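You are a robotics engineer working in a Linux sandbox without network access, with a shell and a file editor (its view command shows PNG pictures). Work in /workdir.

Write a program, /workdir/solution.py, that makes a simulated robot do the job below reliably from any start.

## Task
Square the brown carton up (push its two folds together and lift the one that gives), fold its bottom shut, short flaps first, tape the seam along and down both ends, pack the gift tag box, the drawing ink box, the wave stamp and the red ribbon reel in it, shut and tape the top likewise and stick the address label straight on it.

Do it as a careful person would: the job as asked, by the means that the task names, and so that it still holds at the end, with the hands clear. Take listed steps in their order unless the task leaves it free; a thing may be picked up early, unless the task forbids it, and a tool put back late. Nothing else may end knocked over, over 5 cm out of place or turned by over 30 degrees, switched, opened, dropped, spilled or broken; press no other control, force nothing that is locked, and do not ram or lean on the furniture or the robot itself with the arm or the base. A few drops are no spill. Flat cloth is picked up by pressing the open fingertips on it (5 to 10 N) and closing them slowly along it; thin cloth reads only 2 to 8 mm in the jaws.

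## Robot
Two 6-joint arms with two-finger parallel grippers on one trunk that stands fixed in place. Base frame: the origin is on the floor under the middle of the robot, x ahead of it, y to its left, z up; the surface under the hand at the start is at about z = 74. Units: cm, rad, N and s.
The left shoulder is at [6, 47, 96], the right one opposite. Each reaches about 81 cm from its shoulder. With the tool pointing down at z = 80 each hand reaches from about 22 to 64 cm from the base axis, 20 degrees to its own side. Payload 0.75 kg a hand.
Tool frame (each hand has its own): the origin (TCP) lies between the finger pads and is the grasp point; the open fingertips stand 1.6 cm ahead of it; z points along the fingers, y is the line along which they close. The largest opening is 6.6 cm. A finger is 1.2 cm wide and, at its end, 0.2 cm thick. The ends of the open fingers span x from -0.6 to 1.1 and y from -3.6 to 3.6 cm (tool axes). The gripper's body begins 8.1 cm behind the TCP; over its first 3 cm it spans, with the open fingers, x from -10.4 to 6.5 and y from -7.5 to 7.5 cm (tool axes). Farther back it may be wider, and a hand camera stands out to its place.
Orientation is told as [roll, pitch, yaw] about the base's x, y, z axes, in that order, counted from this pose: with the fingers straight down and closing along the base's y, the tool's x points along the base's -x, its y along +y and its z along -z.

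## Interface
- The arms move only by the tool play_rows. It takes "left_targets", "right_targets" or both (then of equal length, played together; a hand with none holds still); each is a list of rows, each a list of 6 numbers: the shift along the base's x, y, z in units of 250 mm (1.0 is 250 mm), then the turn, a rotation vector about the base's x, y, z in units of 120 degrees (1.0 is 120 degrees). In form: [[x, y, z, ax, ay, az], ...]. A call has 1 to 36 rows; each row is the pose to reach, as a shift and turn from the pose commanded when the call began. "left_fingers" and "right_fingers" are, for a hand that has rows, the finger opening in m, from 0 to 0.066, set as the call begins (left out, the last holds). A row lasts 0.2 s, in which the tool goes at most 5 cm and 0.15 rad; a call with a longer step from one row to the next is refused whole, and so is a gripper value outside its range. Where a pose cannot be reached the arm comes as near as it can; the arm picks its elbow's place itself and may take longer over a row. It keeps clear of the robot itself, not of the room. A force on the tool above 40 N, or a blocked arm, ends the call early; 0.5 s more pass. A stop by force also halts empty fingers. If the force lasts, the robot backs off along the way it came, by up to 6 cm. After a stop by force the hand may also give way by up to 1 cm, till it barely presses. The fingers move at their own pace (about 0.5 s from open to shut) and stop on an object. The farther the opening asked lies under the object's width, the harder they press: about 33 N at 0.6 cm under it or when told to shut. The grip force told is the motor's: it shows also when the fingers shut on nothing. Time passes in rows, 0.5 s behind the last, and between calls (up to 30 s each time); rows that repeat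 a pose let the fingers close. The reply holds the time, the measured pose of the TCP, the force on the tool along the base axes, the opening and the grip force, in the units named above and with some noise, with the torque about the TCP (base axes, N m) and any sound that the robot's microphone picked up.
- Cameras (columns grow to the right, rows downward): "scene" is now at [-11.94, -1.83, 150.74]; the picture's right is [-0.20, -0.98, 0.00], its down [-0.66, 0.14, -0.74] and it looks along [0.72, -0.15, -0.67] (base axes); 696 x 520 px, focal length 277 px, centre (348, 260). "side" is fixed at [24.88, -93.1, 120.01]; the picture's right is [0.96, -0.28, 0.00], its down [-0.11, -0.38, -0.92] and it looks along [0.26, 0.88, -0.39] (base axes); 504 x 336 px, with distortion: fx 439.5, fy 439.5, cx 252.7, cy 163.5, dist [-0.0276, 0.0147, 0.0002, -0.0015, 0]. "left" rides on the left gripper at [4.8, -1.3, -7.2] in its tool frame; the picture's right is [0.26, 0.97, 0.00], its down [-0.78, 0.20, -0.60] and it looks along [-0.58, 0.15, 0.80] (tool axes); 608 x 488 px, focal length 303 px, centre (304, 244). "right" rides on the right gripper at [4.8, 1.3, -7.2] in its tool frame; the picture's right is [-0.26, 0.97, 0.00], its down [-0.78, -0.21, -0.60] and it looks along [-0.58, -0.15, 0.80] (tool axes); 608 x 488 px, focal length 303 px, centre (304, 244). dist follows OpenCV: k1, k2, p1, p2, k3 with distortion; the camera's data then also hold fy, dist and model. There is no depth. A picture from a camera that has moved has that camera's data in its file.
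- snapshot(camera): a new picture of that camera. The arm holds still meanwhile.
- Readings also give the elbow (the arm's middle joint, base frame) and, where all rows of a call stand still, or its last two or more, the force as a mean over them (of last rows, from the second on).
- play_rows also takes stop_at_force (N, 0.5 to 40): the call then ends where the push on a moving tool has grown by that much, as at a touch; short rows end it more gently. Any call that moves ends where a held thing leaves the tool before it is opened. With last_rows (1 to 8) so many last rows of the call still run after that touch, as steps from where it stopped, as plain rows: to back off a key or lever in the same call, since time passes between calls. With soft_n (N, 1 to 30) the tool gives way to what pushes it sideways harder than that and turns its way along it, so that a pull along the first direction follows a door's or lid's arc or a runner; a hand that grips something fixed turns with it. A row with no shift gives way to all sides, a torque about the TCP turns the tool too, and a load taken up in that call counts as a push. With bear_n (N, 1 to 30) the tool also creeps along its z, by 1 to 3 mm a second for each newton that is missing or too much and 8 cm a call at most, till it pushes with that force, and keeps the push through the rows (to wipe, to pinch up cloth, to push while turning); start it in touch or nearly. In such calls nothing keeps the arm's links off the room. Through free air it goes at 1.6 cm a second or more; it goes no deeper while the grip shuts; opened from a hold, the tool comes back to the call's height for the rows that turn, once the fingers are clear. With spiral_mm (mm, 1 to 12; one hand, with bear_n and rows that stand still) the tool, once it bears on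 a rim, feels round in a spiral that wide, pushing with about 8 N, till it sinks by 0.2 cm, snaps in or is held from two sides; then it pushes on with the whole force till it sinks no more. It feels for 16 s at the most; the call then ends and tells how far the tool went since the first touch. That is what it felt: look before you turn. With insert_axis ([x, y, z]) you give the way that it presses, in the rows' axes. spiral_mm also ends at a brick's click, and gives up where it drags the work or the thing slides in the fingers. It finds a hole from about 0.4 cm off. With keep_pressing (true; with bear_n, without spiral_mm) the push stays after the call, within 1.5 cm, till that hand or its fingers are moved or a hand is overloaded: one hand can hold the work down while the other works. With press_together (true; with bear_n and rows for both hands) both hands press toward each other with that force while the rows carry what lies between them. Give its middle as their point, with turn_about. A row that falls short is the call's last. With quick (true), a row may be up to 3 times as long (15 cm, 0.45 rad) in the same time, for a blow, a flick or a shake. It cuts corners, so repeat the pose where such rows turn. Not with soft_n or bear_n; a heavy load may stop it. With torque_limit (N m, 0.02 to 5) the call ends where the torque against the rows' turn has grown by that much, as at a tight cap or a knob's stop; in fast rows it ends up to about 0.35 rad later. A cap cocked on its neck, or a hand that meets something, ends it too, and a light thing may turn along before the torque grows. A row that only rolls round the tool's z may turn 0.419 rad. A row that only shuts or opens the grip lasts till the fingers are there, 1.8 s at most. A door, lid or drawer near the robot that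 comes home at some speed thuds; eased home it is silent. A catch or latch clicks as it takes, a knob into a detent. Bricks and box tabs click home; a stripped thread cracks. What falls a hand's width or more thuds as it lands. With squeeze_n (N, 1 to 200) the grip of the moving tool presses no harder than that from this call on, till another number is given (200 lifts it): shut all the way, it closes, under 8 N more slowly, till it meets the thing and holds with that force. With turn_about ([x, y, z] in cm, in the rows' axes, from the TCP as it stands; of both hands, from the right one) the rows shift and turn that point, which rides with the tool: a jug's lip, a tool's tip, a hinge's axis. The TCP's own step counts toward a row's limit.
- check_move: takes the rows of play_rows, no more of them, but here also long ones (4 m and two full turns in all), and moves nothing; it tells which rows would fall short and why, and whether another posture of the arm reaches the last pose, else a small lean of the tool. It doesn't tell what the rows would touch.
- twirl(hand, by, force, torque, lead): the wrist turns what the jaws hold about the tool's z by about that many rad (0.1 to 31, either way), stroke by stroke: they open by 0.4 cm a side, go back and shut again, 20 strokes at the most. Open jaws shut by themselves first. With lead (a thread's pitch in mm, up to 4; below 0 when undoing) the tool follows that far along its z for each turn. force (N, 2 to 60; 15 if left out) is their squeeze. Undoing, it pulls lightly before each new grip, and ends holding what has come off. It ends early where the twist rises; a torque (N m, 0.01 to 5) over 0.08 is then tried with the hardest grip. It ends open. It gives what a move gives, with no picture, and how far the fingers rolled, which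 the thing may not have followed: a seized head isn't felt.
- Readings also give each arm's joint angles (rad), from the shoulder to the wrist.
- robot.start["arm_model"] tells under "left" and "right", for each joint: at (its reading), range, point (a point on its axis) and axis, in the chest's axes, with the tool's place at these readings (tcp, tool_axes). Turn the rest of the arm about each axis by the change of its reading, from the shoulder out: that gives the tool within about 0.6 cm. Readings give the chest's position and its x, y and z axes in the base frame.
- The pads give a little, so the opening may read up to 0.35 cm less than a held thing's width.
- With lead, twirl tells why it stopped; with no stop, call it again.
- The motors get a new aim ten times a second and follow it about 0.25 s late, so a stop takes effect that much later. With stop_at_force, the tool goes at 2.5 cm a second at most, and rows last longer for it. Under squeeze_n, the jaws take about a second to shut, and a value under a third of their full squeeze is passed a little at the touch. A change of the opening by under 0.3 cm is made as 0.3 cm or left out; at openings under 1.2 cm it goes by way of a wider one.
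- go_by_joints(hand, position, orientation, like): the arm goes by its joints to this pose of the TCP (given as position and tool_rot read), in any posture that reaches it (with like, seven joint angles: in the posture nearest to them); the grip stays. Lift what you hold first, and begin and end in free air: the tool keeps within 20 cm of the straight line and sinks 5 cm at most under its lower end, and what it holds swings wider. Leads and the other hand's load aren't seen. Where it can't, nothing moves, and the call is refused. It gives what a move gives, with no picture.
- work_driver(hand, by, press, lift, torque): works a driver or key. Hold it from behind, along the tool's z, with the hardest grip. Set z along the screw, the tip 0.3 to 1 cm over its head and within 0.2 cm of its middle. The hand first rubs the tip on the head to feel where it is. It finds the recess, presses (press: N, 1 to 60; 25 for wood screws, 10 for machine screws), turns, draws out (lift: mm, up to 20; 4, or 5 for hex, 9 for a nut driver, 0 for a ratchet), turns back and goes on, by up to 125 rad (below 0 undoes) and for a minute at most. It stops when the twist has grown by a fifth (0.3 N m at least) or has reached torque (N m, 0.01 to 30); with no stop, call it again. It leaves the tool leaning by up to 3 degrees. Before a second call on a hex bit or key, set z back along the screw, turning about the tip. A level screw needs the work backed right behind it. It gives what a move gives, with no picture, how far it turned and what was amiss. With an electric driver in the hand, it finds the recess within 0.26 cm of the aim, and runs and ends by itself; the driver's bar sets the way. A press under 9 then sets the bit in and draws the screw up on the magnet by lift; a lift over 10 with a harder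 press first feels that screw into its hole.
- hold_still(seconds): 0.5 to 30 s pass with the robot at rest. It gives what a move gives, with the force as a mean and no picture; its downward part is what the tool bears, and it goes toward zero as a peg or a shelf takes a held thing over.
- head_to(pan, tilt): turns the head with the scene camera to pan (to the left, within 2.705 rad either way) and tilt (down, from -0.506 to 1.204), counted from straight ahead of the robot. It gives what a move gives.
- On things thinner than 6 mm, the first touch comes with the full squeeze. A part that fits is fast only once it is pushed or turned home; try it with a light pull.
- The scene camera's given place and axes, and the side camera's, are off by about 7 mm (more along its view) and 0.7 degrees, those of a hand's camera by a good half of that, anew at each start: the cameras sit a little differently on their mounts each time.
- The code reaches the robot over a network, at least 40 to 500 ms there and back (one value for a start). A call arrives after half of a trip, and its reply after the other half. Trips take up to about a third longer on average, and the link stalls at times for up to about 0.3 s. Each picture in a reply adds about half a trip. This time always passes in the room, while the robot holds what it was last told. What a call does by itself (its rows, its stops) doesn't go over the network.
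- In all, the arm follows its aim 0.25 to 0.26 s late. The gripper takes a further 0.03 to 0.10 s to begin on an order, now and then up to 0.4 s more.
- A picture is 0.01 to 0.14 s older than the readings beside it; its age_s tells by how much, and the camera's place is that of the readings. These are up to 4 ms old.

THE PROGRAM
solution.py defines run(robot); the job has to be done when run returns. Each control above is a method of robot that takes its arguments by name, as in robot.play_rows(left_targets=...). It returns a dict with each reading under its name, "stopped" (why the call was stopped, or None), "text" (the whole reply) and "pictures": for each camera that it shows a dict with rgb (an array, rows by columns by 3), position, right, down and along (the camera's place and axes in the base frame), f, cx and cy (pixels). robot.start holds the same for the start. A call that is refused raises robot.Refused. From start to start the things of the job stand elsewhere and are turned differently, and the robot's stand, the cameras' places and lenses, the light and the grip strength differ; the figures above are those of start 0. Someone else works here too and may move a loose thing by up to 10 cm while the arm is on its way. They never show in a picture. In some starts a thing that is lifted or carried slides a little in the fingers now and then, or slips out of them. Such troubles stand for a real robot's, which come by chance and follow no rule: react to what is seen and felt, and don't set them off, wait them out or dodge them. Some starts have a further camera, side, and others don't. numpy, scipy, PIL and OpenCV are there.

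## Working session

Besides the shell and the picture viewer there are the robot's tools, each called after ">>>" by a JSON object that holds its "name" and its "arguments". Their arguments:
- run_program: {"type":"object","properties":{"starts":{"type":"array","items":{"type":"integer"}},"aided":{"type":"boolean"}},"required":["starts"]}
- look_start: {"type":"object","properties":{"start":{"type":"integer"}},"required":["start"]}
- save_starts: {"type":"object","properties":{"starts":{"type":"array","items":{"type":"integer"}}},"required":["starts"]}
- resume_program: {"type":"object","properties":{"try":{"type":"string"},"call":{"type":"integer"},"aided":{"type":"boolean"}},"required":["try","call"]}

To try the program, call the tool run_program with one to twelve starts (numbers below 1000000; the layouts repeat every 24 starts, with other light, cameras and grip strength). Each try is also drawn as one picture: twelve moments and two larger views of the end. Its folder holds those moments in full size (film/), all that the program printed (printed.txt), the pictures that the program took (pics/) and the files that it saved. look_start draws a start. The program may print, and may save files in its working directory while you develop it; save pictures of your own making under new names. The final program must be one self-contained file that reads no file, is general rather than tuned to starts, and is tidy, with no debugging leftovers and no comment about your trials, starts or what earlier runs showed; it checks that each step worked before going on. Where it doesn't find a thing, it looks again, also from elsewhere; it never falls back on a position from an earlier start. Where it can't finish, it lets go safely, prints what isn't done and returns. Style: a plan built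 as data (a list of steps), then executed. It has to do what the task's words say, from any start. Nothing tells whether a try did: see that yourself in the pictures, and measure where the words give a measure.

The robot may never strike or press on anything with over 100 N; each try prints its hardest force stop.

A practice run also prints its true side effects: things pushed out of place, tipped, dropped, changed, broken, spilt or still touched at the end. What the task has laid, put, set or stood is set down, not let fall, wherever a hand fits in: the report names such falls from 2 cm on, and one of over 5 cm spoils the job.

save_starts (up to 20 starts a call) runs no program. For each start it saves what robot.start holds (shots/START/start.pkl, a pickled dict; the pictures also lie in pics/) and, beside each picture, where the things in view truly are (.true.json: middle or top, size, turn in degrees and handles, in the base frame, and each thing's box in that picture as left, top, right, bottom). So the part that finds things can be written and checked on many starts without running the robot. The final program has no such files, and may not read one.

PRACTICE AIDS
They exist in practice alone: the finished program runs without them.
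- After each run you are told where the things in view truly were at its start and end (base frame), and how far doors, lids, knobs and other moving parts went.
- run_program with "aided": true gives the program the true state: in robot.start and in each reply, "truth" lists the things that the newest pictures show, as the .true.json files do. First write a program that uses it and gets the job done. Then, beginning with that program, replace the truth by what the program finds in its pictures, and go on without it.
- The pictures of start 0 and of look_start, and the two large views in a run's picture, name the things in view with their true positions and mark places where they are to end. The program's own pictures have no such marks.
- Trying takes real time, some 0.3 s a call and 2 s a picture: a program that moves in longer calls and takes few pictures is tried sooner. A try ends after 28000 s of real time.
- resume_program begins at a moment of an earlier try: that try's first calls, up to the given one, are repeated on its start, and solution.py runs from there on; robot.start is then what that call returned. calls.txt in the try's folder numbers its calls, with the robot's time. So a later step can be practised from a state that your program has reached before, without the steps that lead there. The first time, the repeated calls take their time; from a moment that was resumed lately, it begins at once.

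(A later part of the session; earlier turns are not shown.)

View /workdir/tmp/m.png

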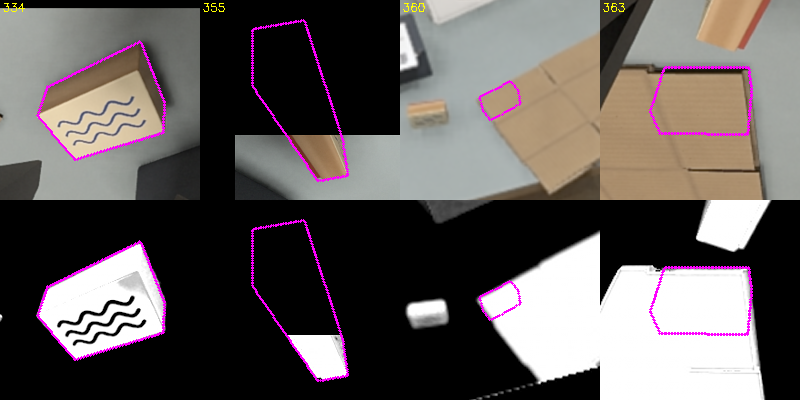

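```bash
cd /workdir; wc -l src/*.py; cat b.sh; cat src/g_carton.py
```

```text
   131 src/a_geometry.py
   338 src/b_arms.py
   287 src/c_vision.py
   105 src/d_things.py
   181 src/e_job.py
   368 src/f_handling.py
   466 src/g_carton.py
   411 src/h_tape.py
    97 src/z_plan.py
  2384 total
#!/bin/bash
# b.sh            final build;   b.sh 'python config'   dev build
cd /workdir
cat src/*.py > solution.py
if [ $# -gt 0 ]; then cat dev/harness.py >> solution.py; for a in "$@"; do if [ -f "$a" ]; then cat "$a" >> solution.py; else echo "$a" >> solution.py; fi; done; fi
python3 -c "exec(compile(open('/workdir/solution.py').read(),'solution.py','exec'))" && wc -l solution.py


# ---------------------------------------------------------------- squaring the carton

FLAT_Y, FLAT_HEADING = -16.5, 18.0
ASTRIDE = 3.0


def on_flat(tube, along, across, z=TABLE + 1.6):
    return placed(vec(along, across, 0), tube, z)


def lay_out_carton(job):
    """Slide the flat carton to where both hands reach its folds, pressing on it with the fingertips."""
    wanted = vec(max(42.5, job.edge + 8.5), FLAT_Y, FLAT_HEADING)
    for _ in range(7):
        job.park()
        tube = find_flat_carton(job.look())
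        if tube is None:
            raise Trouble('the flat carton is not to be seen')
        job.tube = tube
        distance, turn = norm(tube[:2] - wanted[:2]), wanted[2] - tube[2]
        log('flat', tube); tc()
        if distance < 1.8 and abs(turn) < 6:
            return
        stages = [tube[:3] + (wanted - tube[:3]) * share for share in np.linspace(0, 1, 5)]
        spots = {'left': (-3, 6, -62, 42), 'right': (-3, -16, 45, 25)}
        ways = {hand: [tip_at(on_flat(stage, along, across), aim(heading, tilt)) for stage in stages]
                for hand, (along, across, heading, tilt) in spots.items()}
        if job.left.posture_for(ways['left'])[0] < 0.05 or distance > 5:
            ways = {'right': [tip_at(on_flat(vec(*stage[:2], tube[2]), 0, -7), aim(45, 25)) for stage in stages]}
        job.travel({hand: [shifted(way[0], UP * 2)] + way for hand, way in ways.items()}, job.floor, dict.fromkeys(ways, 0))
        drag(job, ways, 7)
    raise Trouble('the flat carton does not slide into place')


def fold_point(tube, angle):
    """The outside of the upper right fold when the side walls stand at this angle."""
    across = -LENGTH / 2 - WIDTH * cosd(angle) - np.interp(angle, (0, 90, 150), (0.3, 0.2, 0))
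    return on_flat(tube, 0, across, TABLE + BOARD + WIDTH * sind(angle) + np.interp(angle, (2, 40, 90), (-0.1, 0.2, 0.35)))


def right_hand_at(tube, point, tilt, width):
    """The right hand leaning to the left, with its front fingertip at a point and the other one behind and below it."""
    front = level(tube[2] + 90) * cosd(tilt) + UP * sind(tilt)
    return tip_at(point - front * (width / 2 + 0.1), aim(tube[2] + 90, tilt, -90))


def astride(tube, angle, back=0.0, above=0.0):
    """The right hand with one fingertip on the top wall and the other finger against the fold."""
    tilt = np.interp(angle, (90, 150), (42, 22))
    overlap = ASTRIDE * (cosd(tilt) + sind(tilt) / tand(max(angle, 90 - tilt)))
    point = at_height(fold_point(tube, angle), TABLE + 2 * BOARD + WIDTH * sind(angle) + above)
    return right_hand_at(tube, point + level(tube[2] + 90) * (overlap - back), tilt, ASTRIDE)


def facing_fold(tube, angle, distance):
    """The open right hand with the fold midway between its fingertips, so far ahead of them."""
    axes = aim(tube[2] + 90, 42, -90)
    return tip_at(fold_point(tube, angle) - axes[:, 2] * distance, axes)


def left_stop(tube, tilt, back=0.0):
    """The left fingertips on the table at the lower left fold."""
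    return tip_at(on_flat(tube, 0, LENGTH / 2 + 0.4 + back, TABLE + 0.1), aim(FLAT_HEADING - 100, tilt, -90))


def wall_angle(job, reach=4, turns=(0,)):
    """Find the carton lying on its side; returns how far its side walls stand open."""
    picture = job.look()
    fits = [locate(picture, tube_shape, vec(*job.tube[:3], angle, TABLE), reach, turns, (2, 2, 5, 12, 0)) for angle in (2, 18, 34, 55, 76, 94)]
    fit = max(fits, key=lambda fit: fit.edges * fit.fill)
    fit = refine(picture, tube_shape, fit.values, (1, 1, 3, 8, 0), slack=1)
    log('tube', fit.values, fit.edges, fit.fill, fit.shown); tc()
    if not fit.good or fit.edges < 0.65:
        raise Trouble('the carton is not to be seen')
    job.tube = fit.values
    job.floor = max(LOW_FLOOR, TABLE + WIDTH * sind(min(job.tube[3], 90)) + 4)
    return job.tube[3]


def find_tube(job):
    job.park()
    return wall_angle(job, 13, range(-40, 41, 8))


def lift_fold(job):
    """Push the two folds of the flat carton together and lift the right one, till it stays somewhat open."""
    tube = job.tube
    leftward, stop = level(tube[2] + 90), left_stop(tube, 31)
    first = right_hand_at(tube, fold_point(tube, 2), 32, 1.3)
    first = shifted(first, UP * (TABLE + TIP * cosd(32) + 0.85 * sind(32) - first[0][2]))
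    outside = {'left': left_stop(tube, 31, 1.7), 'right': shifted(first, -leftward * 1.7)}
    job.travel({'left': [shifted(outside['left'], UP * 4), stop, left_stop(tube, 43)],
                'right': [shifted(outside['right'], UP * 4)] + [astride(tube, angle) for angle in (10, 60, 110, 140)]},
               LOW_FLOOR, {'left': 0, 'right': 1.3})
    job.settle(*HANDS)
    job.press(outside, 2)
    job.move({'left': stop, 'right': first}, speed=2, hold=1, push={'left': -leftward * 3 - UP * 3, 'right': leftward * 3 - UP})
    job.stay(HANDS, 6, push={'left': -leftward * 17 - UP * 7, 'right': leftward * 17})
    arms('folds')
    job.floor = TABLE + WIDTH + 4
    for angle, force, speed in ((7, 17, 2), (14, 13, 2.5), (25, 11, 3), (40, 9, 4), (55, 7, 4), (68, 6, 4), (45, 2, 6)):
        push = unit(stop[0] - fold_point(tube, angle)) * force
        job.move({'left': stop, 'right': right_hand_at(tube, fold_point(tube, angle), 32, 1.3)}, speed=speed, hold=1,
                 push={'left': -at_height(push, 0) - UP * 6, 'right': push})
    job.move({'right': right_hand_at(tube, fold_point(tube, 20) - leftward * 2, 32, 1.3)}, speed=6, push={'right': NONE})
    job.stay(['left'], 2, push={'left': NONE})
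    job.move({'left': shifted(stop, leftward * 3 + UP * 5), 'right': facing_fold(tube, 25, 7)}, fingers={'right': 5.5})
    if wall_angle(job, 10) < 10:
        raise Trouble('the fold has not lifted')


def push_back(job):
    """Push the carton back to the right where it has crept away."""
    tube = job.tube
    way = [left_stop(tube, 45, back) for back in (2.5, FLAT_Y - tube[1])]
    job.travel({'left': [shifted(way[0], UP * 3)] + way}, job.floor, {'left': 0})
    job.settle('left')
    job.press({'left': way[0]}, 2)
    job.move({'left': way[1]}, speed=5, hold=1, push={'left': NONE})
    job.move({'left': shifted(left_stop(tube, 45, FLAT_Y - tube[1] + 4), UP * 3)}, speed=8)
    tube[:2] += level(tube[2] + 90)[:2] * (FLAT_Y - tube[1])


def straddle_fold(job):
    """Put the left hand at the lower left fold as a stop, and the right one astride the upper right fold."""
    tube = job.tube
    angle, stop = tube[3], left_stop(tube, 43)
    job.travel({'left': [shifted(left_stop(tube, 43, 2), UP * 4), stop],
                'right': [facing_fold(tube, angle, 5)] + [astride(tube, stage) for stage in (angle, 90, 140)]},
               job.floor, {'left': 0, 'right': 5.5})
    job.settle(*HANDS)
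    job.press({'left': left_stop(tube, 43, 2)}, 2)
    job.move({'left': stop, 'right': facing_fold(tube, angle, 1)}, speed=4, push={'left': -UP * 2})
    job.move({'right': facing_fold(tube, angle, -1.5)}, speed=4)
    job.move({'right': astride(tube, angle, 0.5)}, speed=3, fingers={'right': ASTRIDE})


def push_open(job):
    """Push the side walls upright, then bear on the top so that the carton stays without the stop."""
    tube, arm = job.tube, job.right
    leftward, stop = level(tube[2] + 90), left_stop(tube, 43)

    def push_to(angle):
        force = np.interp(angle, (20, 60), (7, 5))
        job.move({'left': stop, 'right': astride(tube, angle)}, speed=4,
                 push={'left': -leftward * force - UP * 2, 'right': leftward * force - UP * np.interp(angle, (30, 86), (1, 8))})
        arms(f'{angle:.0f}')

    job.floor = TABLE + WIDTH + 4
    for angle in np.linspace(tube[3], 92, math.ceil(abs(92 - tube[3]) / 15) + 1):
        push_to(angle)
    seen = wall_angle(job)
    if seen < 70:
        raise Trouble('the side walls have not come up')
    if seen < 88:
        angle += 92 - seen
        push_to(angle)
    for _ in range(6):
        job.stay(HANDS, 3, push={'left': NONE, 'right': leftward * 5 - UP * 12})
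        arms('bear', ['right'])
        if arm.force[2] > 17:
            break
        arm.trim = arm.trim - UP * np.clip((21 - arm.force[2]) / 15, 0.3, 0.8)
    job.move({'left': [shifted(stop, leftward + UP * 0.7), shifted(stop, leftward * 14 + UP * 12)]}, speed=12)
    job.tube = tube
    arms('left off'); tc(snap=True)
    return angle


def bend(job, angle):
    """Bend the carton past square as far as it goes and let it spring back."""
    tube, arm = job.tube, job.right
    for stage in np.linspace(angle, 139, 6)[1:]:
        arm.trim = arm.trim * np.interp(stage, (110, 135), (1, 0.6))
        push = level(tube[2] + 90) * np.interp(stage, (90, 115), (5, 2)) - UP * np.interp(stage, (100, 135), (12, 9))
        job.move({'right': astride(tube, stage)}, speed=5, push={'right': push})
        arms(f'{stage:.0f}', ['right'])
    job.stay(['right'], 15)
    arms('over', ['right']); tc(snap=True)
    arm.trim = NONE
    job.move({'right': [astride(tube, 139 - 54 * share, 1.5 * share, 2 * share) for share in np.linspace(0.2, 1, 5)]},
             speed=7, push={'right': NONE}, fingers={'right': 5})
    job.move({'right': facing_fold(tube, 88, 7)}, fingers={'right': WIDEST})


def square_carton(job):
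    for _ in range(7):
        angle = find_tube(job)
        if angle > 85:
            return
        if job.tube[1] > FLAT_Y + 9:
            push_back(job)
            continue
        if angle < 10:
            lift_fold(job)
        straddle_fold(job)
        bend(job, push_open(job))
    raise Trouble('the carton does not stay square')


# ---------------------------------------------------------------- turning the carton

ON_FLAPS, ON_BOTTOM, HALF_HEIGHT = TABLE + 12.1, TABLE + 5.25, 5.25


@dataclass
class Box:
    """The standing carton; folds as in box_shape."""
    middle: np.ndarray
    heading: float
    skew: float = 0.0
    folds: np.ndarray = field(default_factory=lambda: np.zeros(4))

    @property
    def along(self):
        return level(self.heading)

    @property
    def across(self):
        return level(self.heading + 90)

    @property
    def top(self):
        return self.middle + UP * HALF_HEIGHT

    def hinge(self, flap):
        """The middle of an upper flap's hinge and the way out of the carton there."""
        sign, across = (1, -1)[flap % 2], level(self.heading + 90 - self.skew)
        if flap < 2:
            return self.middle + across * sign * (WIDTH + BOARD) / 2 + UP * LONG_HINGE, self.across * sign
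        return self.middle + self.along * sign * (LENGTH + BOARD) / 2 + UP * SHORT_HINGE, np.cross(across, UP) * sign


def fit_box(picture, box, reach, turn):
    shape, guess = box_shape(box.middle[2]), vec(*box.middle[:2], box.heading, 0, *box.folds)
    guesses = [search(picture, shape, guess, reach, turns) for turns in ([0], range(-turn, turn + 1, 6))]
    guesses += [guesses[0] + np.eye(8)[2] * turn for turn in (-8, 8)]
    fits = [refine(picture, shape, start, (2, 2, 8, 8, 10, 10, 10, 10), slack=2) for start in guesses]
    return refine(picture, shape, max(fits, key=lambda fit: fit.edges * fit.fill).values, (1, 1, 5, 5, 8, 8, 8, 8), slack=1)


def is_clear(fit):
    log('box', fit.values, fit.edges, fit.fill, fit.shown); tc()
    return fit.good and fit.edges > 0.65


def find_box(job, park=HANDS):
    if park:
        job.park(*park)
    for reach, turn in ((12, 30), (28, 84)):
        fit = fit_box(job.look(), job.box, reach, turn)
        if is_clear(fit):
            break
    if not fit.good:
        raise Trouble('the carton is not to be seen')
    job.box = Box(at_height(fit.values, job.box.middle[2]), fit.values[2], fit.values[3], fit.values[4:])
    job.floor = job.box.middle[2] + LONG_HINGE + FLAP * max(0, *map(cosd, job.box.folds)) + 2.5
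    return job.box


def work_spot(job, y):
    return vec(np.clip(job.edge + 9.5, 43.5, 44.5), y, 0)


def tip_up(job):
    """Pinch the near flap of the top wall and swing the carton up by a quarter turn."""
    tube = job.tube
    middle, end = on_flat(tube, 0, -WIDTH / 2 * cosd(tube[3]), TABLE + BOARD + WIDTH / 2), work_spot(job, -14.5)
    pinch = yawed(tube[2]) @ vec(-10.7, -1 - WIDTH / 2 * cosd(tube[3]), 7.25)

    def pose(turn, clear=0.0, back=0.0):
        axes = yawed((20 - tube[2]) * turn / 90) @ about(level(tube[2] + 90), turn)
        height = TABLE + clear + (ON_FLAPS - TABLE) * sind(turn) + (BOARD + WIDTH / 2) * cosd(turn)
        return at_height(middle + (end - middle) * turn / 90, height) + axes @ (pinch - level(tube[2]) * back), axes @ aim(tube[2] + 50, 90, 90)

    carry = [pose(turn, 3) for turn in range(0, 91, 15)]
    job.travel({'right': [pose(0, back=5), pose(0)] + carry + [pose(90, -0.3)]}, job.floor, {'right': 4.5})
    job.settle('right')
    job.move({'right': pose(0)}, speed=6, hold=1)
    job.grip('right', 0, 4, squeeze_n=200)
    arms('pinched', ['right']); tc(snap=True)
    if not 0.05 < job.right.width < 0.8:
        raise Trouble('the flap is not in the fingers')
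    job.box, job.floor = Box(at_height(end, ON_FLAPS), -70), ON_FLAPS + 15
    job.move({'right': carry[:4]}, speed=7, spin=0.4); tc('half', True)
    job.move({'right': carry[4:]}, speed=7, spin=0.4, hold=1); tc('up', True)
    job.move({'right': pose(90, -0.3)}, speed=3, hold=2)
    job.grip('right', 3.5, 3)
    job.move({'right': pose(90, back=5)}, speed=8)


def stands(job):
    job.park()
    return job.box is not None and is_clear(fit_box(job.look(), job.box, 12, 30))


def stand_up(job):
    for _ in range(4):
        if stands(job):
            job.tube = None
            return
        job.box = None
        square_carton(job)
        tip_up(job)
    raise Trouble('the carton does not stand')


def each_hand(pairs):
    return {hand: [pair[hand] for pair in pairs] for hand in pairs[0]}


def swinging_way(box, shift, turn, flap, roll):
    """From above an upper flap down to where it is pinched, then along with the carton."""
    (hinge, outward), fold = box.hinge(flap), box.folds[flap]
    rise = UP * cosd(fold) - outward * sind(fold)
    way = [(box.middle + shift * share + yawed(turn * share) @ (hinge - box.middle + rise * (FLAP - 2)),
            yawed(turn * share) @ aim(heading_of(outward), fold, roll)) for share in np.linspace(0, 1, 7)]
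    return [shifted(way[0], rise * 5), *way, shifted(way[-1], yawed(turn) @ rise * 5)]


def swing(job, spot, heading, flap):
    """Pinch a standing flap, this one if it can be reached, and slide the carton to a spot and a heading."""
    box = job.box
    shift, turn = at_height(spot - box.middle, 0), heading - box.heading
    flaps = [k for k in dict.fromkeys((flap, 1, 0, 2, 3)) if box.folds[k] < (60 if k < 2 else 20)]
    options = [(job.arms[hand].posture_for(way)[0], k, hand, way) for k in flaps for hand in HANDS
               for way in (swinging_way(box, shift, turn, k, roll) for roll in (90, -90))]
    _, _, hand, way = max(options, key=lambda o: min(o[0], 0.4) + (o[0] > 0.02) * (1 + (o[1] == flap) + (o[2] == 'right') + 3 * (box.folds[o[1]] < 20)))
    job.travel({hand: way}, job.floor, {hand: 4.5})
    job.settle(hand)
    job.move({hand: way[1]}, speed=8)
    job.grip(hand, 0, 4, squeeze_n=200)
    log('pinch', hand, job.arms[hand].width)
    if not 0.05 < job.arms[hand].width < 0.8:
        raise Trouble('the flap is not in the fingers')
    job.box = Box(box.middle + shift, heading, box.skew, box.folds)
    job.move({hand: way[2:-1]}, speed=8, spin=0.5, hold=1)
    job.settle(hand, within=0.5, free=(1, 1, 0))
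    job.grip(hand, 3, 2)
    job.move({hand: way[-1]})


def bring_box(job, y, heading, flap):
    for slack in (1.8, 2.7, 3.2, 3.5):
        box = find_box(job)
        if norm((box.middle - work_spot(job, y))[:2]) < slack and abs(box.heading - heading) < 2.5 * slack:
            return box
        swing(job, work_spot(job, y), heading, flap)
    raise Trouble('the carton does not come into place')


def turn_round(job):
    """Turn the carton till its ends face the hands, and count its sides from there."""
    box = bring_box(job, -14.5, 110, 3)
    box.heading, box.folds = box.heading - 180, box.folds[[1, 0, 3, 2]]


# ---------------------------------------------------------------- folding

def fold_pair(job, flaps, tilt, left_turn, force, turns):
    """Fold two opposite flaps in.  turns: the hands that fold, turn by turn.  A hand that waits for its turn
    stops the carton at the wall, and one that is done holds it down."""
    hinges = dict(zip(HANDS, map(job.box.hinge, flaps)))
    first = min(0, *job.box.folds[list(flaps)])

    def on_flap(hand, angle, clear=0.4, share=1.0):
        (hinge, outward), radius = hinges[hand], np.interp(angle, (60, 95), (5.3, 4.7)) * share
        return tip_at(hinge + UP * (radius * cosd(angle) + clear * sind(angle)) - outward * (radius * sind(angle) - clear * cosd(angle)),
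                      aim(heading_of(-outward) + left_turn * (hand == 'left'), tilt))

    def keep_up(folding):
        """Trim the commands till the soft joints have caught up."""
        for _ in range(3):
            lags = [(arm.pose[0] - arm.goal[0]) @ hinges[hand][1] for hand, arm in job.arms.items()]
            if max(lags) < 0.5:
                return
            if sum(lags) > 3:
                job.move({hand: on_flap(hand, first, 3) for hand in HANDS}, speed=6, push=dict.fromkeys(HANDS, NONE))
                raise Trouble('the flaps do not give')
            for hand, arm in job.arms.items():
                arm.trim = arm.trim + 0.8 * np.clip(arm.goal[0] - arm.pose[0], -1.5, 1.5) * (1, 1, hand in folding)
            job.stay(HANDS, 2)

    job.travel({hand: [on_flap(hand, first, 3), on_flap(hand, 0, share=0), on_flap(hand, 45), on_flap(hand, 98)] for hand in HANDS},
               job.floor, {'right': WIDEST, 'left': 0 if left_turn else WIDEST})
    job.settle(*HANDS)
    holding = {hand: (on_flap(hand, 0, 0.3, 0), NONE) for hand in HANDS}
    job.move({hand: on_flap(hand, first) if hand in turns[0] else holding[hand][0] for hand in HANDS}, speed=6)
    for folding in turns:
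        if folding is not turns[0]:
            job.move({hand: [on_flap(hand, first, 1.5, 0.5), on_flap(hand, first, 1.2)] for hand in folding}, speed=6, push=dict.fromkeys(folding, NONE))
            job.settle(*folding)
        for angle in [*np.arange(75, first, -15)[::-1], 98]:
            pressing = force * np.interp(angle - first, (0, 35), (0.3, 1))
            job.move({hand: on_flap(hand, angle) if hand in folding else holding[hand][0] for hand in HANDS}, speed=4, hold=1,
                     push={hand: -outward * pressing * cosd(angle) + (-UP * pressing * sind(angle) if hand in folding else holding[hand][1])
                           for hand, (_, outward) in hinges.items()})
            if angle < 90:
                keep_up(folding)
            for arm in job.arms.values():
                arm.trim = arm.trim * np.interp(angle, (30, 45, 60, 75), (1, 0.75, 0.5, 0))
        job.stay(HANDS, 8)
        arms('folded'); tc(snap=True)
        holding.update({hand: (on_flap(hand, 98), -UP * 9) for hand in folding})
    job.move({hand: [on_flap(hand, 70, 1.5), on_flap(hand, 45, 2)] for hand in HANDS}, speed=8, push=dict.fromkeys(HANDS, NONE))
    job.box.folds[list(flaps)] = 50


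def crease(job, flap):
    """Straddle an end wall and pinch its half-folded flap far down, so that it springs back to level; False if it did not go."""
    box = job.box
    hinge, outward = box.hinge(flap)

    def pose(width, height):
        return tip_at(hinge + box.across * 1.2 - outward * (width / 2 - max(0.3, width - 3.2)) + UP * height, aim(box.heading + 90, 8))

    job.travel({'right': [pose(4.5, 8), pose(4.5, -3.5)]}, job.floor, {'right': 4.5})
    job.settle('right')
    job.move({'right': [pose(4.5, 4), pose(4.5, -3.5)]}, speed=6)
    for width, rows in ((3.4, 2), (2.1, 10)):
        job.move({'right': pose(width, -3.5)}, fingers={'right': width}, hold=rows, squeeze_n=14)
    arms('crease', ['right']); tc(snap=True)
    creased = job.right.width < 2.7 and job.right.pose[0][2] - job.right.goal[0][2] < 1.8
    job.move({'right': pose(4.5, -3.5)}, fingers={'right': 4.5}, hold=1)
    job.move({'right': pose(4.5, 6)}, speed=10)
    return creased


def crease_short_flaps(job):
    for flap in (2, 3):
        for _ in range(3):
            find_box(job)
            if crease(job, flap):
                job.box.folds[flap] = 88
                break
        else:
            raise Trouble('a short flap does not go down')


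def fold_short_flaps(job):
    for _ in range(3):
        before = bring_box(job, -14.5, -70, 1).middle
        fold_pair(job, (3, 2), 58, 0, 3.5, [HANDS])
        if norm(find_box(job).middle - before) < 2.5:
            return crease_short_flaps(job)
    raise Trouble('the carton slides away from the hands')


def see_long_flaps(job):
    """Tell for each long flap whether it stands or has been folded in; returns the lesser fold."""
    box, picture = find_box(job), job.look()
    fits = [refine(picture, box_shape(box.middle[2]), vec(*box.middle[:2], box.heading, box.skew, *pair, *box.folds[2:]), (1, 1, 3, 3, 10, 10, 0, 0))
            for pair in itertools.product(*({fold, 50 if fold < 30 else 0} for fold in box.folds[:2]))]
    log('flaps', *[(np.round(fit.values[4:6]).tolist(), round(fit.edges * 100)) for fit in fits])
    box.folds = max(fits, key=lambda fit: fit.edges).values[4:]
    return min(box.folds[:2])


def fold_long_flaps(job):
    see_long_flaps(job)
    bring_box(job, -9, -29, 1)
    fold_pair(job, (0, 1), 52, 25, 7.5, [('left',), ('right',)])
    if see_long_flaps(job) < 35:
        raise Trouble('a long flap still stands')
```

```bash
cd /workdir; cat src/h_tape.py
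```

```text
# ---------------------------------------------------------------- taping

ROLLER = vec(23.5, -3.2, 0)
ROLL, TAPE_WIDTH = vec(12.45, 2.7, 0), 4.8
# The roller's way, counted from the middle of the carton's top: (along, up, lean of the gun, push along, push up).
TO_FAR_END = [(15, -3, 4, 0, 0), (14.5, -6, 0, 0, 0)]
UP_FAR_END = [(11.6, -6, 0, -6, 0), (11.6, -4, 3, -6, 0), (11.6, -2, 6, -6, 0)]
ONTO_TOP = [(11.6, 0, 9, -5, 0), (11.9, 2.2, 12, 0, 0), (9.5, 2.2, 17, 0, 0), (9, 1.3, 18, 0, -5), (7.3, 1.3, 21, 0, -6), (5.3, 1.3, 24, 0, -6)]
ALONG_TOP = [(2, 1.3, 30, 0, -6), (-1.5, 1.3, 36, 0, -6), (-5, 1.3, 42, 0, -6), (-8, 1.3, 46, 0, -6)]
DOWN_NEAR_END = [(-10.5, 1, 49, 0, 0), (-13.2, 0.6, 52, 0, 0), (-13, -1.5, 55, 0, 0), (-11.6, -3, 57, 4, 0), (-11.6, -4.8, 58, 4, 0),
                 (-11.6, -6.6, 58, 4, 0)]
CUT = [(-11.6, -6.6, 44, 4, 0), (-11.6, -6.6, 36, 4, 0), (-11.8, -6.6, 30, 4, 0), (-12, -6.6, 24, 5, 0)]


def roller_at(box, along, up):
    return box.top + box.along * along + UP * up


def gun_at(job, along, up, lean, across=0.0):
    """The tool pose that puts the gun's roller there."""
    box = job.box
    x, y = box.along * sind(lean) - UP * cosd(lean), box.along * cosd(lean) + UP * sind(lean)
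    axes = np.column_stack([x, y, np.cross(x, y)])
    return roller_at(box, along, up) + box.across * across + axes @ (job.gun_hold[0] - ROLLER), axes @ job.gun_hold[1]


def gun_axes(job):
    return job.right.pose[1] @ job.gun_hold[1].T


def on_gun(job, points):
    """Where points of the held gun are."""
    return job.right.pose[0] + (points - job.gun_hold[0]) @ gun_axes(job).T


def sight_gun(job, shift_spread, bank_spread):
    """See how far the hand is off to the side and how far the gun has turned in it; returns how many of its parts were seen."""
    picture, axes = job.look(), gun_axes(job)
    view = (picture.eye - on_gun(job, ROLL)) @ axes
    facing = [level(heading_of(view) + turn) for turn in range(-60, 61, 15)]
    parts = [('tape', TAPE_WIDTH, [ROLL + way * 5.3 for way in facing])]
    if abs(view[0]) < 1.8 * abs(view[1]):
        parts += [('tape', TAPE_WIDTH, [ROLLER + way * 1.2 for way in facing]),
                  ('blue', 2.8 + 2.1 * abs(view[2] / view[1]), [vec(x, 0, 0) for x in np.arange(-4.5, 2)])]
    rows = []
    for paint, width, points in parts:
        seen = [(point[0], offset) for point in points
                if (offset := band_offset(picture, paint, on_gun(job, point), axes[:, 2], width)) is not None and abs(offset) < 5 * shift_spread]
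        if seen:
            x, offset = np.median(seen, 0)
            rows.append((1, math.radians(x - job.gun_hold[0][0]), offset))
            log('    part', paint, x, len(seen), offset)
    table = np.array(rows + [(0.3 / shift_spread, 0, 0), (0, 0.3 / bank_spread, 0)])
    shift, bank = np.linalg.lstsq(table[:, :2], table[:, 2], rcond=None)[0]
    job.right.seen_off(axes[:, 2] * shift)
    job.gun_hold = job.gun_hold[0], rot_y(math.radians(bank)) @ job.gun_hold[1]
    tg(shift, bank)
    return len(rows)


def roll_tape(job, stages):
    """Lead the roller along its way: in the middle by sight, and on the top by feel."""
    box, arm = job.box, job.right
    for along, up, lean, push_along, push_up in stages:
        job.move({'right': gun_at(job, along, up, lean)}, speed=3.5, spin=0.3, hold=1,
                 push={'right': box.along * push_along + UP * (push_up + GUN_WEIGHT)})
        log('stage', along, up, lean, 'w', arm.width, len(job.heard))
        sight_gun(job, 0.3, 1.5)
        off = on_gun(job, ROLLER) - roller_at(box, along, up)
        arm.trim = arm.trim - box.across * 0.6 * np.clip(off @ box.across, -1, 1)
        if push_up:
            arm.seen_off(-UP * 0.7 * np.clip(off[2], -1.5, 1.5))


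def hold_flaps(job):
    """Press both long flaps down with the open left hand."""
    box = job.box
    pose = tip_at(box.top - box.along * 4, aim(box.heading - 28, 45))
    job.travel({'left': [shifted(pose, UP * 7), pose]}, job.floor, {'left': WIDEST})
    job.settle('left')
    job.move({'left': shifted(pose, UP * 1.5)}, speed=5)
    if job.press({'left': pose}, 11)['left'] > 1.6:
        raise Trouble('the flaps do not lie flat')
    box.folds[:] = 90
    find_box(job, park=())


def hold_at(job, along, across):
    """Shift the left hand to press elsewhere on the top."""
    box = job.box
    pose = tip_at(box.top + box.along * along + box.across * across, aim(box.heading - 65, 55))
    job.shift('left', UP * 2.5, speed=8, push={'left': NONE})
    job.move({'left': shifted(pose, UP * 2.5)}, fingers={'left': 0})
    job.settle('left')
    job.press({'left': pose}, 13)


def start_tape(job):
    """Set the tape's end on the far end wall and roll up it; the roll is heard paying out once the tape has stuck."""
    arm = job.right
    for spread in ((1.5, 5), (0.5, 2)):
        job.move({'right': gun_at(job, 15, 2, 12)}, speed=10)
        job.settle('right')
        if sight_gun(job, *spread) < 2:
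            raise Trouble('the tape gun is not to be seen in the hand')
    arm.bearing = (ROLLER - job.gun_hold[0]) @ job.gun_hold[1]
    for _ in range(4):
        roll_tape(job, TO_FAR_END)
        job.heard = []
        roll_tape(job, UP_FAR_END)
        if 'rip' in job.heard:
            return
        arm.seen_off(job.box.along * 1.3)
    raise Trouble('the tape does not stick')


def cut_tape(job):
    """Lean the gun's blade into the tape till it is heard to part."""
    job.heard = []
    roll_tape(job, CUT[:-1])
    if 'snap' not in job.heard:
        roll_tape(job, CUT[-1:])
    job.move({'right': gun_at(job, -16.5, -5, 36)}, speed=5, push={'right': UP * GUN_WEIGHT})
    job.right.bearing = NONE
    job.shift('right', UP * 12, speed=10)


def tape_seam(job):
    find_box(job)
    take_gun(job)
    stages = TO_FAR_END + UP_FAR_END + ONTO_TOP + ALONG_TOP + DOWN_NEAR_END + CUT
    job.travel({'right': [gun_at(job, 15, 0, 10, -16), gun_at(job, 15, 2, 12)] + [gun_at(job, *stage[:3]) for stage in stages]},
               LOW_FLOOR, push={'right': UP * GUN_WEIGHT})
    hold_flaps(job)
    start_tape(job)
    roll_tape(job, ONTO_TOP)
    hold_at(job, 0, 5.2)
    roll_tape(job, ALONG_TOP)
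    hold_at(job, 2, 0.5)
    job.stay(['left'], 2, push={'left': -job.box.along * 3 - UP * 14})
    roll_tape(job, DOWN_NEAR_END)
    cut_tape(job)
    job.stay(['left'], 2, push={'left': NONE})
    job.shift('left', UP * 3, speed=8)
    job.park('left')


def check_tape(job, put_away):
    """The tape has to lie on the middle of the top and reach down the near end; if it does not, tape once more."""
    box = find_box(job)
    picture = job.look()
    spots = [(along, 0) for along in range(-8, 9, 4)] + [(-10.35, -1.5), (-10.35, -3)]
    offsets = [band_offset(picture, 'tape', roller_at(box, *spot), box.across, TAPE_WIDTH) for spot in spots]
    log('tape', *offsets, '|', *[band_offset(picture, 'tape', roller_at(box, -10.35, -d), box.across, TAPE_WIDTH) for d in (4, 5, 6, 7, 8)])
    if sum(offset is None or abs(offset) > 2 for offset in offsets) > 2:
        tape_seam(job)
        put_away(job)
        raise Trouble('the tape did not cover the seam')


# ---------------------------------------------------------------- turning the carton over

PIVOT = 3.4


def by_sides(pivot, heading, turn=0, clear=0.0):
    """Both hands at the carton's long walls, the right one turned so far about the line between them."""
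    leftward, half = level(heading + 90), WIDTH / 2 + BOARD + clear
    askew = np.interp(heading, (-29, -8), (1, 0))
    return {'right': tip_at(pivot - leftward * half, aim(heading + 90, 90, 180 - turn) @ rot_y(math.radians(-17 * cosd(turn)))),
            'left': tip_at(pivot + leftward * half, aim(heading - 81 + 24 * askew, 72 - 16 * askew))}


def squeeze(heading, force):
    return {'right': level(heading + 90) * force, 'left': -level(heading + 90) * force}


def take_sides(job, pivot, onward, width, force):
    heading = job.box.heading
    job.travel(each_hand([by_sides(pivot + UP * 5, heading, clear=5), by_sides(pivot, heading)] + onward), job.floor, {'left': 0, 'right': width})
    job.move(by_sides(pivot, heading, clear=3), speed=8)
    job.settle(*HANDS)
    job.move(by_sides(pivot, heading, clear=0.3), speed=4)
    job.move(by_sides(pivot, heading), hold=4, push=squeeze(heading, force))
    arms('squeezed')


def leave_sides(job, pivot, turn):
    job.move(by_sides(pivot, job.box.heading, turn, 1), hold=2, push=dict.fromkeys(HANDS, NONE))
    job.move(by_sides(pivot + UP * 3, job.box.heading, turn, 5), speed=8)


def slide_box(job, y, heading):
    """Slide the carton on its flaps between both hands."""
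    for _ in range(4):
        box = find_box(job)
        shift, turn = at_height(work_spot(job, y) - box.middle, 0), heading - box.heading
        if norm(shift) < 2.5 and abs(turn) < 7:
            return
        pivot = box.middle - UP * 2
        stages = [(pivot + shift * share, box.heading + turn * share) for share in (1 / 3, 2 / 3, 1)]
        take_sides(job, pivot, [by_sides(*stage) for stage in stages], WIDEST, 4)
        for stage in stages:
            job.move(by_sides(*stage), speed=6, push=squeeze(stage[1], 4))
        box.middle, box.heading = box.middle + shift, heading
        leave_sides(job, pivot + shift, 0)
    raise Trouble('the carton does not come into place')


def turn_over(job):
    """Lift the carton between both hands and turn it onto its taped bottom.  It is held near its open end, so its weight helps."""
    box = find_box(job)
    high, low = at_height(box.middle, TABLE + 16), at_height(box.middle, ON_BOTTOM + PIVOT)
    carry = [by_sides(high, box.heading, turn) for turn in range(0, 181, 15)] + [by_sides(low + UP * 3, box.heading, 180)]
    take_sides(job, box.middle - UP * PIVOT, carry, 4, 6.5)
    job.move(each_hand(carry[:1]), speed=7); tc('up', True)
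    job.move(each_hand(carry[1:7]), speed=7); tc('half', True)
    job.move(each_hand(carry[7:13]), speed=7); tc('over', True)
    job.move(each_hand(carry[13:]), speed=7); tc('low', True)
    job.move(by_sides(low - UP * 0.3, box.heading, 180), speed=4, hold=1)
    job.box, job.floor = Box(at_height(low, ON_BOTTOM), box.heading, -box.skew), ON_BOTTOM + 15
    leave_sides(job, low, 180)
    find_box(job)


# ---------------------------------------------------------------- packing

def spread_flaps(job):
    """Bend the long flaps outward, out of the hand's way."""
    for _ in range(3):
        box = find_box(job)
        if max(box.folds[:2]) < -15:
            return
        outward = {'left': box.across, 'right': -box.across}

        def hands(out, up):
            return {hand: tip_at(box.middle + outward[hand] * ((WIDTH + BOARD) / 2 + out) + UP * (LONG_HINGE + up),
                                 aim(heading_of(-outward[hand]) + 25 * (hand == 'left'), 40)) for hand in HANDS}

        way = [hands(*stage) for stage in ((-2.7, 5.2), (0, 5.2), (2.5, 4.5), (4, 3.3), (4.6, 2.3))]
        job.travel(each_hand([hands(-2.7, 10.5)] + way), job.floor, {'left': 0, 'right': 5})
        job.settle(*HANDS)
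        job.move(way[0], speed=6)
        job.move(each_hand(way[1:]), speed=4, hold=4, push={hand: outward[hand] * 3 - UP * 2 for hand in HANDS})
        arms('spread'); tc('', True)
        job.move(hands(1, 11), push=dict.fromkeys(HANDS, NONE))
        box.folds[:2] = -28
    raise Trouble('the long flaps do not stay spread')


def pack(job, name, along, across, slant, beyond):
    """Set a thing down in the carton.  slant: how far the hand leans toward the end where the thing goes."""
    goods = next(goods for goods in job.goods if goods.name == name)
    box, arm = find_box(job), job.right
    for _ in range(5):
        if pick(job, 'right', goods, tilts=(22,), beyonds=(beyond,)):
            break
        move_one(job, HANDS, [goods])
    else:
        raise Trouble(f'the right hand cannot get at the {goods.name}')
    axes = about(box.across, -slant) @ aim(heading_of(box.across * across), 22)
    foot = TABLE + 2 * BOARD - (arm.load @ axes[2]).min()

    def pose(share, z):
        return at_height(box.middle, z) + box.along * along * share + box.across * across, axes

    job.travel({'right': [pose(0.7, box.top[2] + 11), pose(1, foot)]}, job.floor)
    job.settle('right')
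    job.move({'right': pose(0.7, foot + 5)}, speed=8)
    job.settle('right')
    job.move({'right': pose(1, foot + 3.5)}, speed=5)
    check_hold(job, 'right')
    job.lower('right', pose(1, foot - 0.5))
    arms('in', ['right']); job.look('right'); log('   before', ti(goods.name))
    arm.load, job.held['right'] = None, None
    job.grip('right', min(WIDEST, arm.width + 1.2), 3)
    job.move({'right': [pose(1, arm.goal[0][2] + 2), pose(0.7, arm.goal[0][2] + 5), pose(0.7, box.top[2] + 10)]}, speed=8)
    job.look('right'); log('   after', ti(goods.name))


# ---------------------------------------------------------------- the label

LABEL_ASIDE = 2.4


def shut_shape(values):
    """The taped carton.  Parameters: x, y, heading, height of its top."""
    a, b = LENGTH / 2 + BOARD, WIDTH / 2 + BOARD
    return [('card tape', placed(cuboid((-a, a), (-b, b), (-2 * HALF_HEIGHT, 0)), values, values[3]))]


def sheet_shape(values):
    """The label in the air.  Parameters: the middle of its near edge, then its heading, slope and bank."""
    axes = Rotation.from_euler('ZYX', values[3:], degrees=True).as_matrix()
    return [('white', values[:3] + cuboid((0, 11.4), (-3.8, 3.8), (0,)) @ axes.T)]


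def label_over(box, above, ahead):
    return tip_at(box.top + box.across * LABEL_ASIDE + box.along * (ahead - 4.6) + UP * above, aim(box.heading, 70, -90))


def drag_box(job, y, heading):
    """Slide the shut carton with the fingertips of both hands on its top."""
    for _ in range(4):
        box = find_box(job)
        shift, turn = at_height(work_spot(job, y) - box.middle, 0), heading - box.heading
        if norm(shift) < 2.5 and abs(turn) < 8:
            return
        spots = {'left': (-5, 4.5, -60, 45), 'right': (4, -4.5, 45, 25)}
        ways = {hand: [tip_at(box.top + UP * 0.3 + shift * share + yawed(box.heading + turn * share) @ vec(along, across, 0), aim(toward, tilt))
                       for share in np.linspace(0, 1, 5)] for hand, (along, across, toward, tilt) in spots.items()}
        if job.left.posture_for(ways['left'])[0] < 0.05:
            ways = {'right': [tip_at(box.top + UP * 0.3 + shift * share, aim(45, 25)) for share in (0, 1)]}
        job.travel({hand: [shifted(way[0], UP * 2.5)] + way for hand, way in ways.items()}, job.floor, dict.fromkeys(ways, 0))
        job.settle(*ways)
        drag(job, ways, 7)
        box.middle, box.heading = box.middle + shift, heading
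    raise Trouble('the carton does not come into place')


def take_label(job):
    """Pinch the label's free edge and draw it off the feeder."""
    arm = job.left
    seen = find_label(job.look(), job.label, 12)
    job.label = job.label if seen is None else seen
    edge, heading = at_height(job.label, LABEL_HEIGHT) - level(job.label[2]) * 5.7, job.label[2]

    def pose(back, above):
        return edge - level(heading) * (0.4 + back) + UP * (0.5 + above), aim(heading, 70, -90)

    job.travel({'left': [pose(6, 2), pose(0, 0), pose(11, 14), label_over(job.box, 10, 1.5)]}, job.floor, {'left': 3})
    for back, above, slack in ((6, 2, 2.5), (3, 0.6, 1)):
        job.move({'left': pose(back, above)}, speed=6)
        job.settle('left')
        fit = refine(job.look('left'), sheet_shape, vec(*edge, heading, 0, 0), (2, 2, 1, 6, 4, 4), slack=slack, on_dark=True)
        log('label', fit.values - vec(*edge, heading, 0, 0), fit.edges, fit.fill, fit.shown, ti('address label'))
        if not fit.good:
            raise Trouble('the label is not to be seen from the hand')
        edge, heading = fit.values[:3], fit.values[3]
    job.move({'left': pose(0, 0)}, speed=4)
    job.settle('left', within=0.15)
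    for back in (0, 0.4):
        job.move({'left': pose(back, 0)}, speed=4)
        job.grip('left', 0, 5, squeeze_n=200)
        arms('pinch', ['left'])
        if arm.width < 0.25:
            break
        job.grip('left', 3)
    else:
        job.move({'left': pose(6, 2)}, speed=6)
        raise Trouble('more than the label is in the fingers')
    job.move({'left': [pose(3, 0), pose(7, 1), pose(11, 6), pose(11, 14)]}, speed=6)
    job.move({'left': label_over(job.box, 10, 1.5)}, speed=10)
    if find_label(job.look(), job.label, 1) is not None:
        raise Trouble('the label is still on the feeder')


def dab(box, along, across):
    return tip_at(box.top + box.along * along + box.across * across, aim(box.heading + 70, 18))


def lay_label(job):
    """Lower the label, far end first, onto the top as the left camera sees it; the right hand holds it while the left one lets go."""
    box = seen = find_box(job, park=('right',))
    job.move({'left': label_over(box, 10, 1.5)}, speed=10)
    job.settle('left')
    fit = refine(job.look('left'), shut_shape, vec(*box.middle[:2], box.heading, box.top[2]), (1.5, 1.5, 4, 1), slack=2.5)
    if fit.edges > 0.5:
        seen = Box(vec(*fit.values[:2], fit.values[3] - HALF_HEIGHT), fit.values[2])
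    log('over', seen.middle - box.middle, seen.heading - box.heading, fit.edges, ti('address label'))
    job.move({'left': label_over(seen, 7.5, 1.5)}, speed=5)
    job.settle('left')
    job.move({'left': [label_over(seen, *stage) for stage in ((6, 1.5), (4.5, 1), (3, 0.5), (1.5, 0.1), (0.7, 0))]}, speed=4, hold=1)
    spot = dab(box, 2, LABEL_ASIDE)
    job.travel({'right': [shifted(spot, UP * 3), spot]}, job.floor + 3, {'right': 0})
    job.settle('right')
    job.press({'right': spot}, 6)
    job.grip('left', 1.2)
    job.move({'left': [label_over(seen, *stage) for stage in ((1, -2), (1.5, -6), (9, -8))]}, speed=4)
    job.shift('right', UP * 3, speed=6, push={'right': NONE})


def label_on_box(job):
    """How far along and across the top the label lies, and how far it is turned."""
    box = find_box(job)
    place = find_label(job.look(), vec(*box.top[:2], box.heading, box.top[2] + 0.1), 8)
    if place is None:
        raise Trouble('the label is not on the carton')
    off = at_height(place - np.append(box.top, 0), 0)
    log('on box', off @ box.along, off @ box.across, wrap(place[2] - box.heading, 180), ti('address label'))
    return off @ box.along, off @ box.across, wrap(place[2] - box.heading, 180)


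def press_label(job):
    along, across, _ = label_on_box(job)
    spots = [dab(job.box, along + x, across + y) for x, y in ((-1.5, 0), (-4.4, 0), (-4.4, 2.4), (0, 2.4), (4.4, 2.4), (4.4, -2.4), (0, -2.4), (-4.4, -2.4))]
    job.travel({'right': [shifted(spots[0], UP * 3)] + spots}, job.floor, {'right': 0})
    job.settle('right')
    job.press({'right': spots[0]}, 6)
    for spot in spots[1:]:
        job.shift('right', UP * 1.8, speed=6, push={'right': NONE})
        job.move({'right': shifted(spot, UP * 1.8)}, speed=8)
        job.move({'right': spot}, speed=4, hold=2, push={'right': -UP * 6})
    job.shift('right', UP * 3, speed=6, push={'right': NONE})


def check_label(job):
    if abs(label_on_box(job)[2]) > 8:
        raise Trouble('the label does not lie straight')
```

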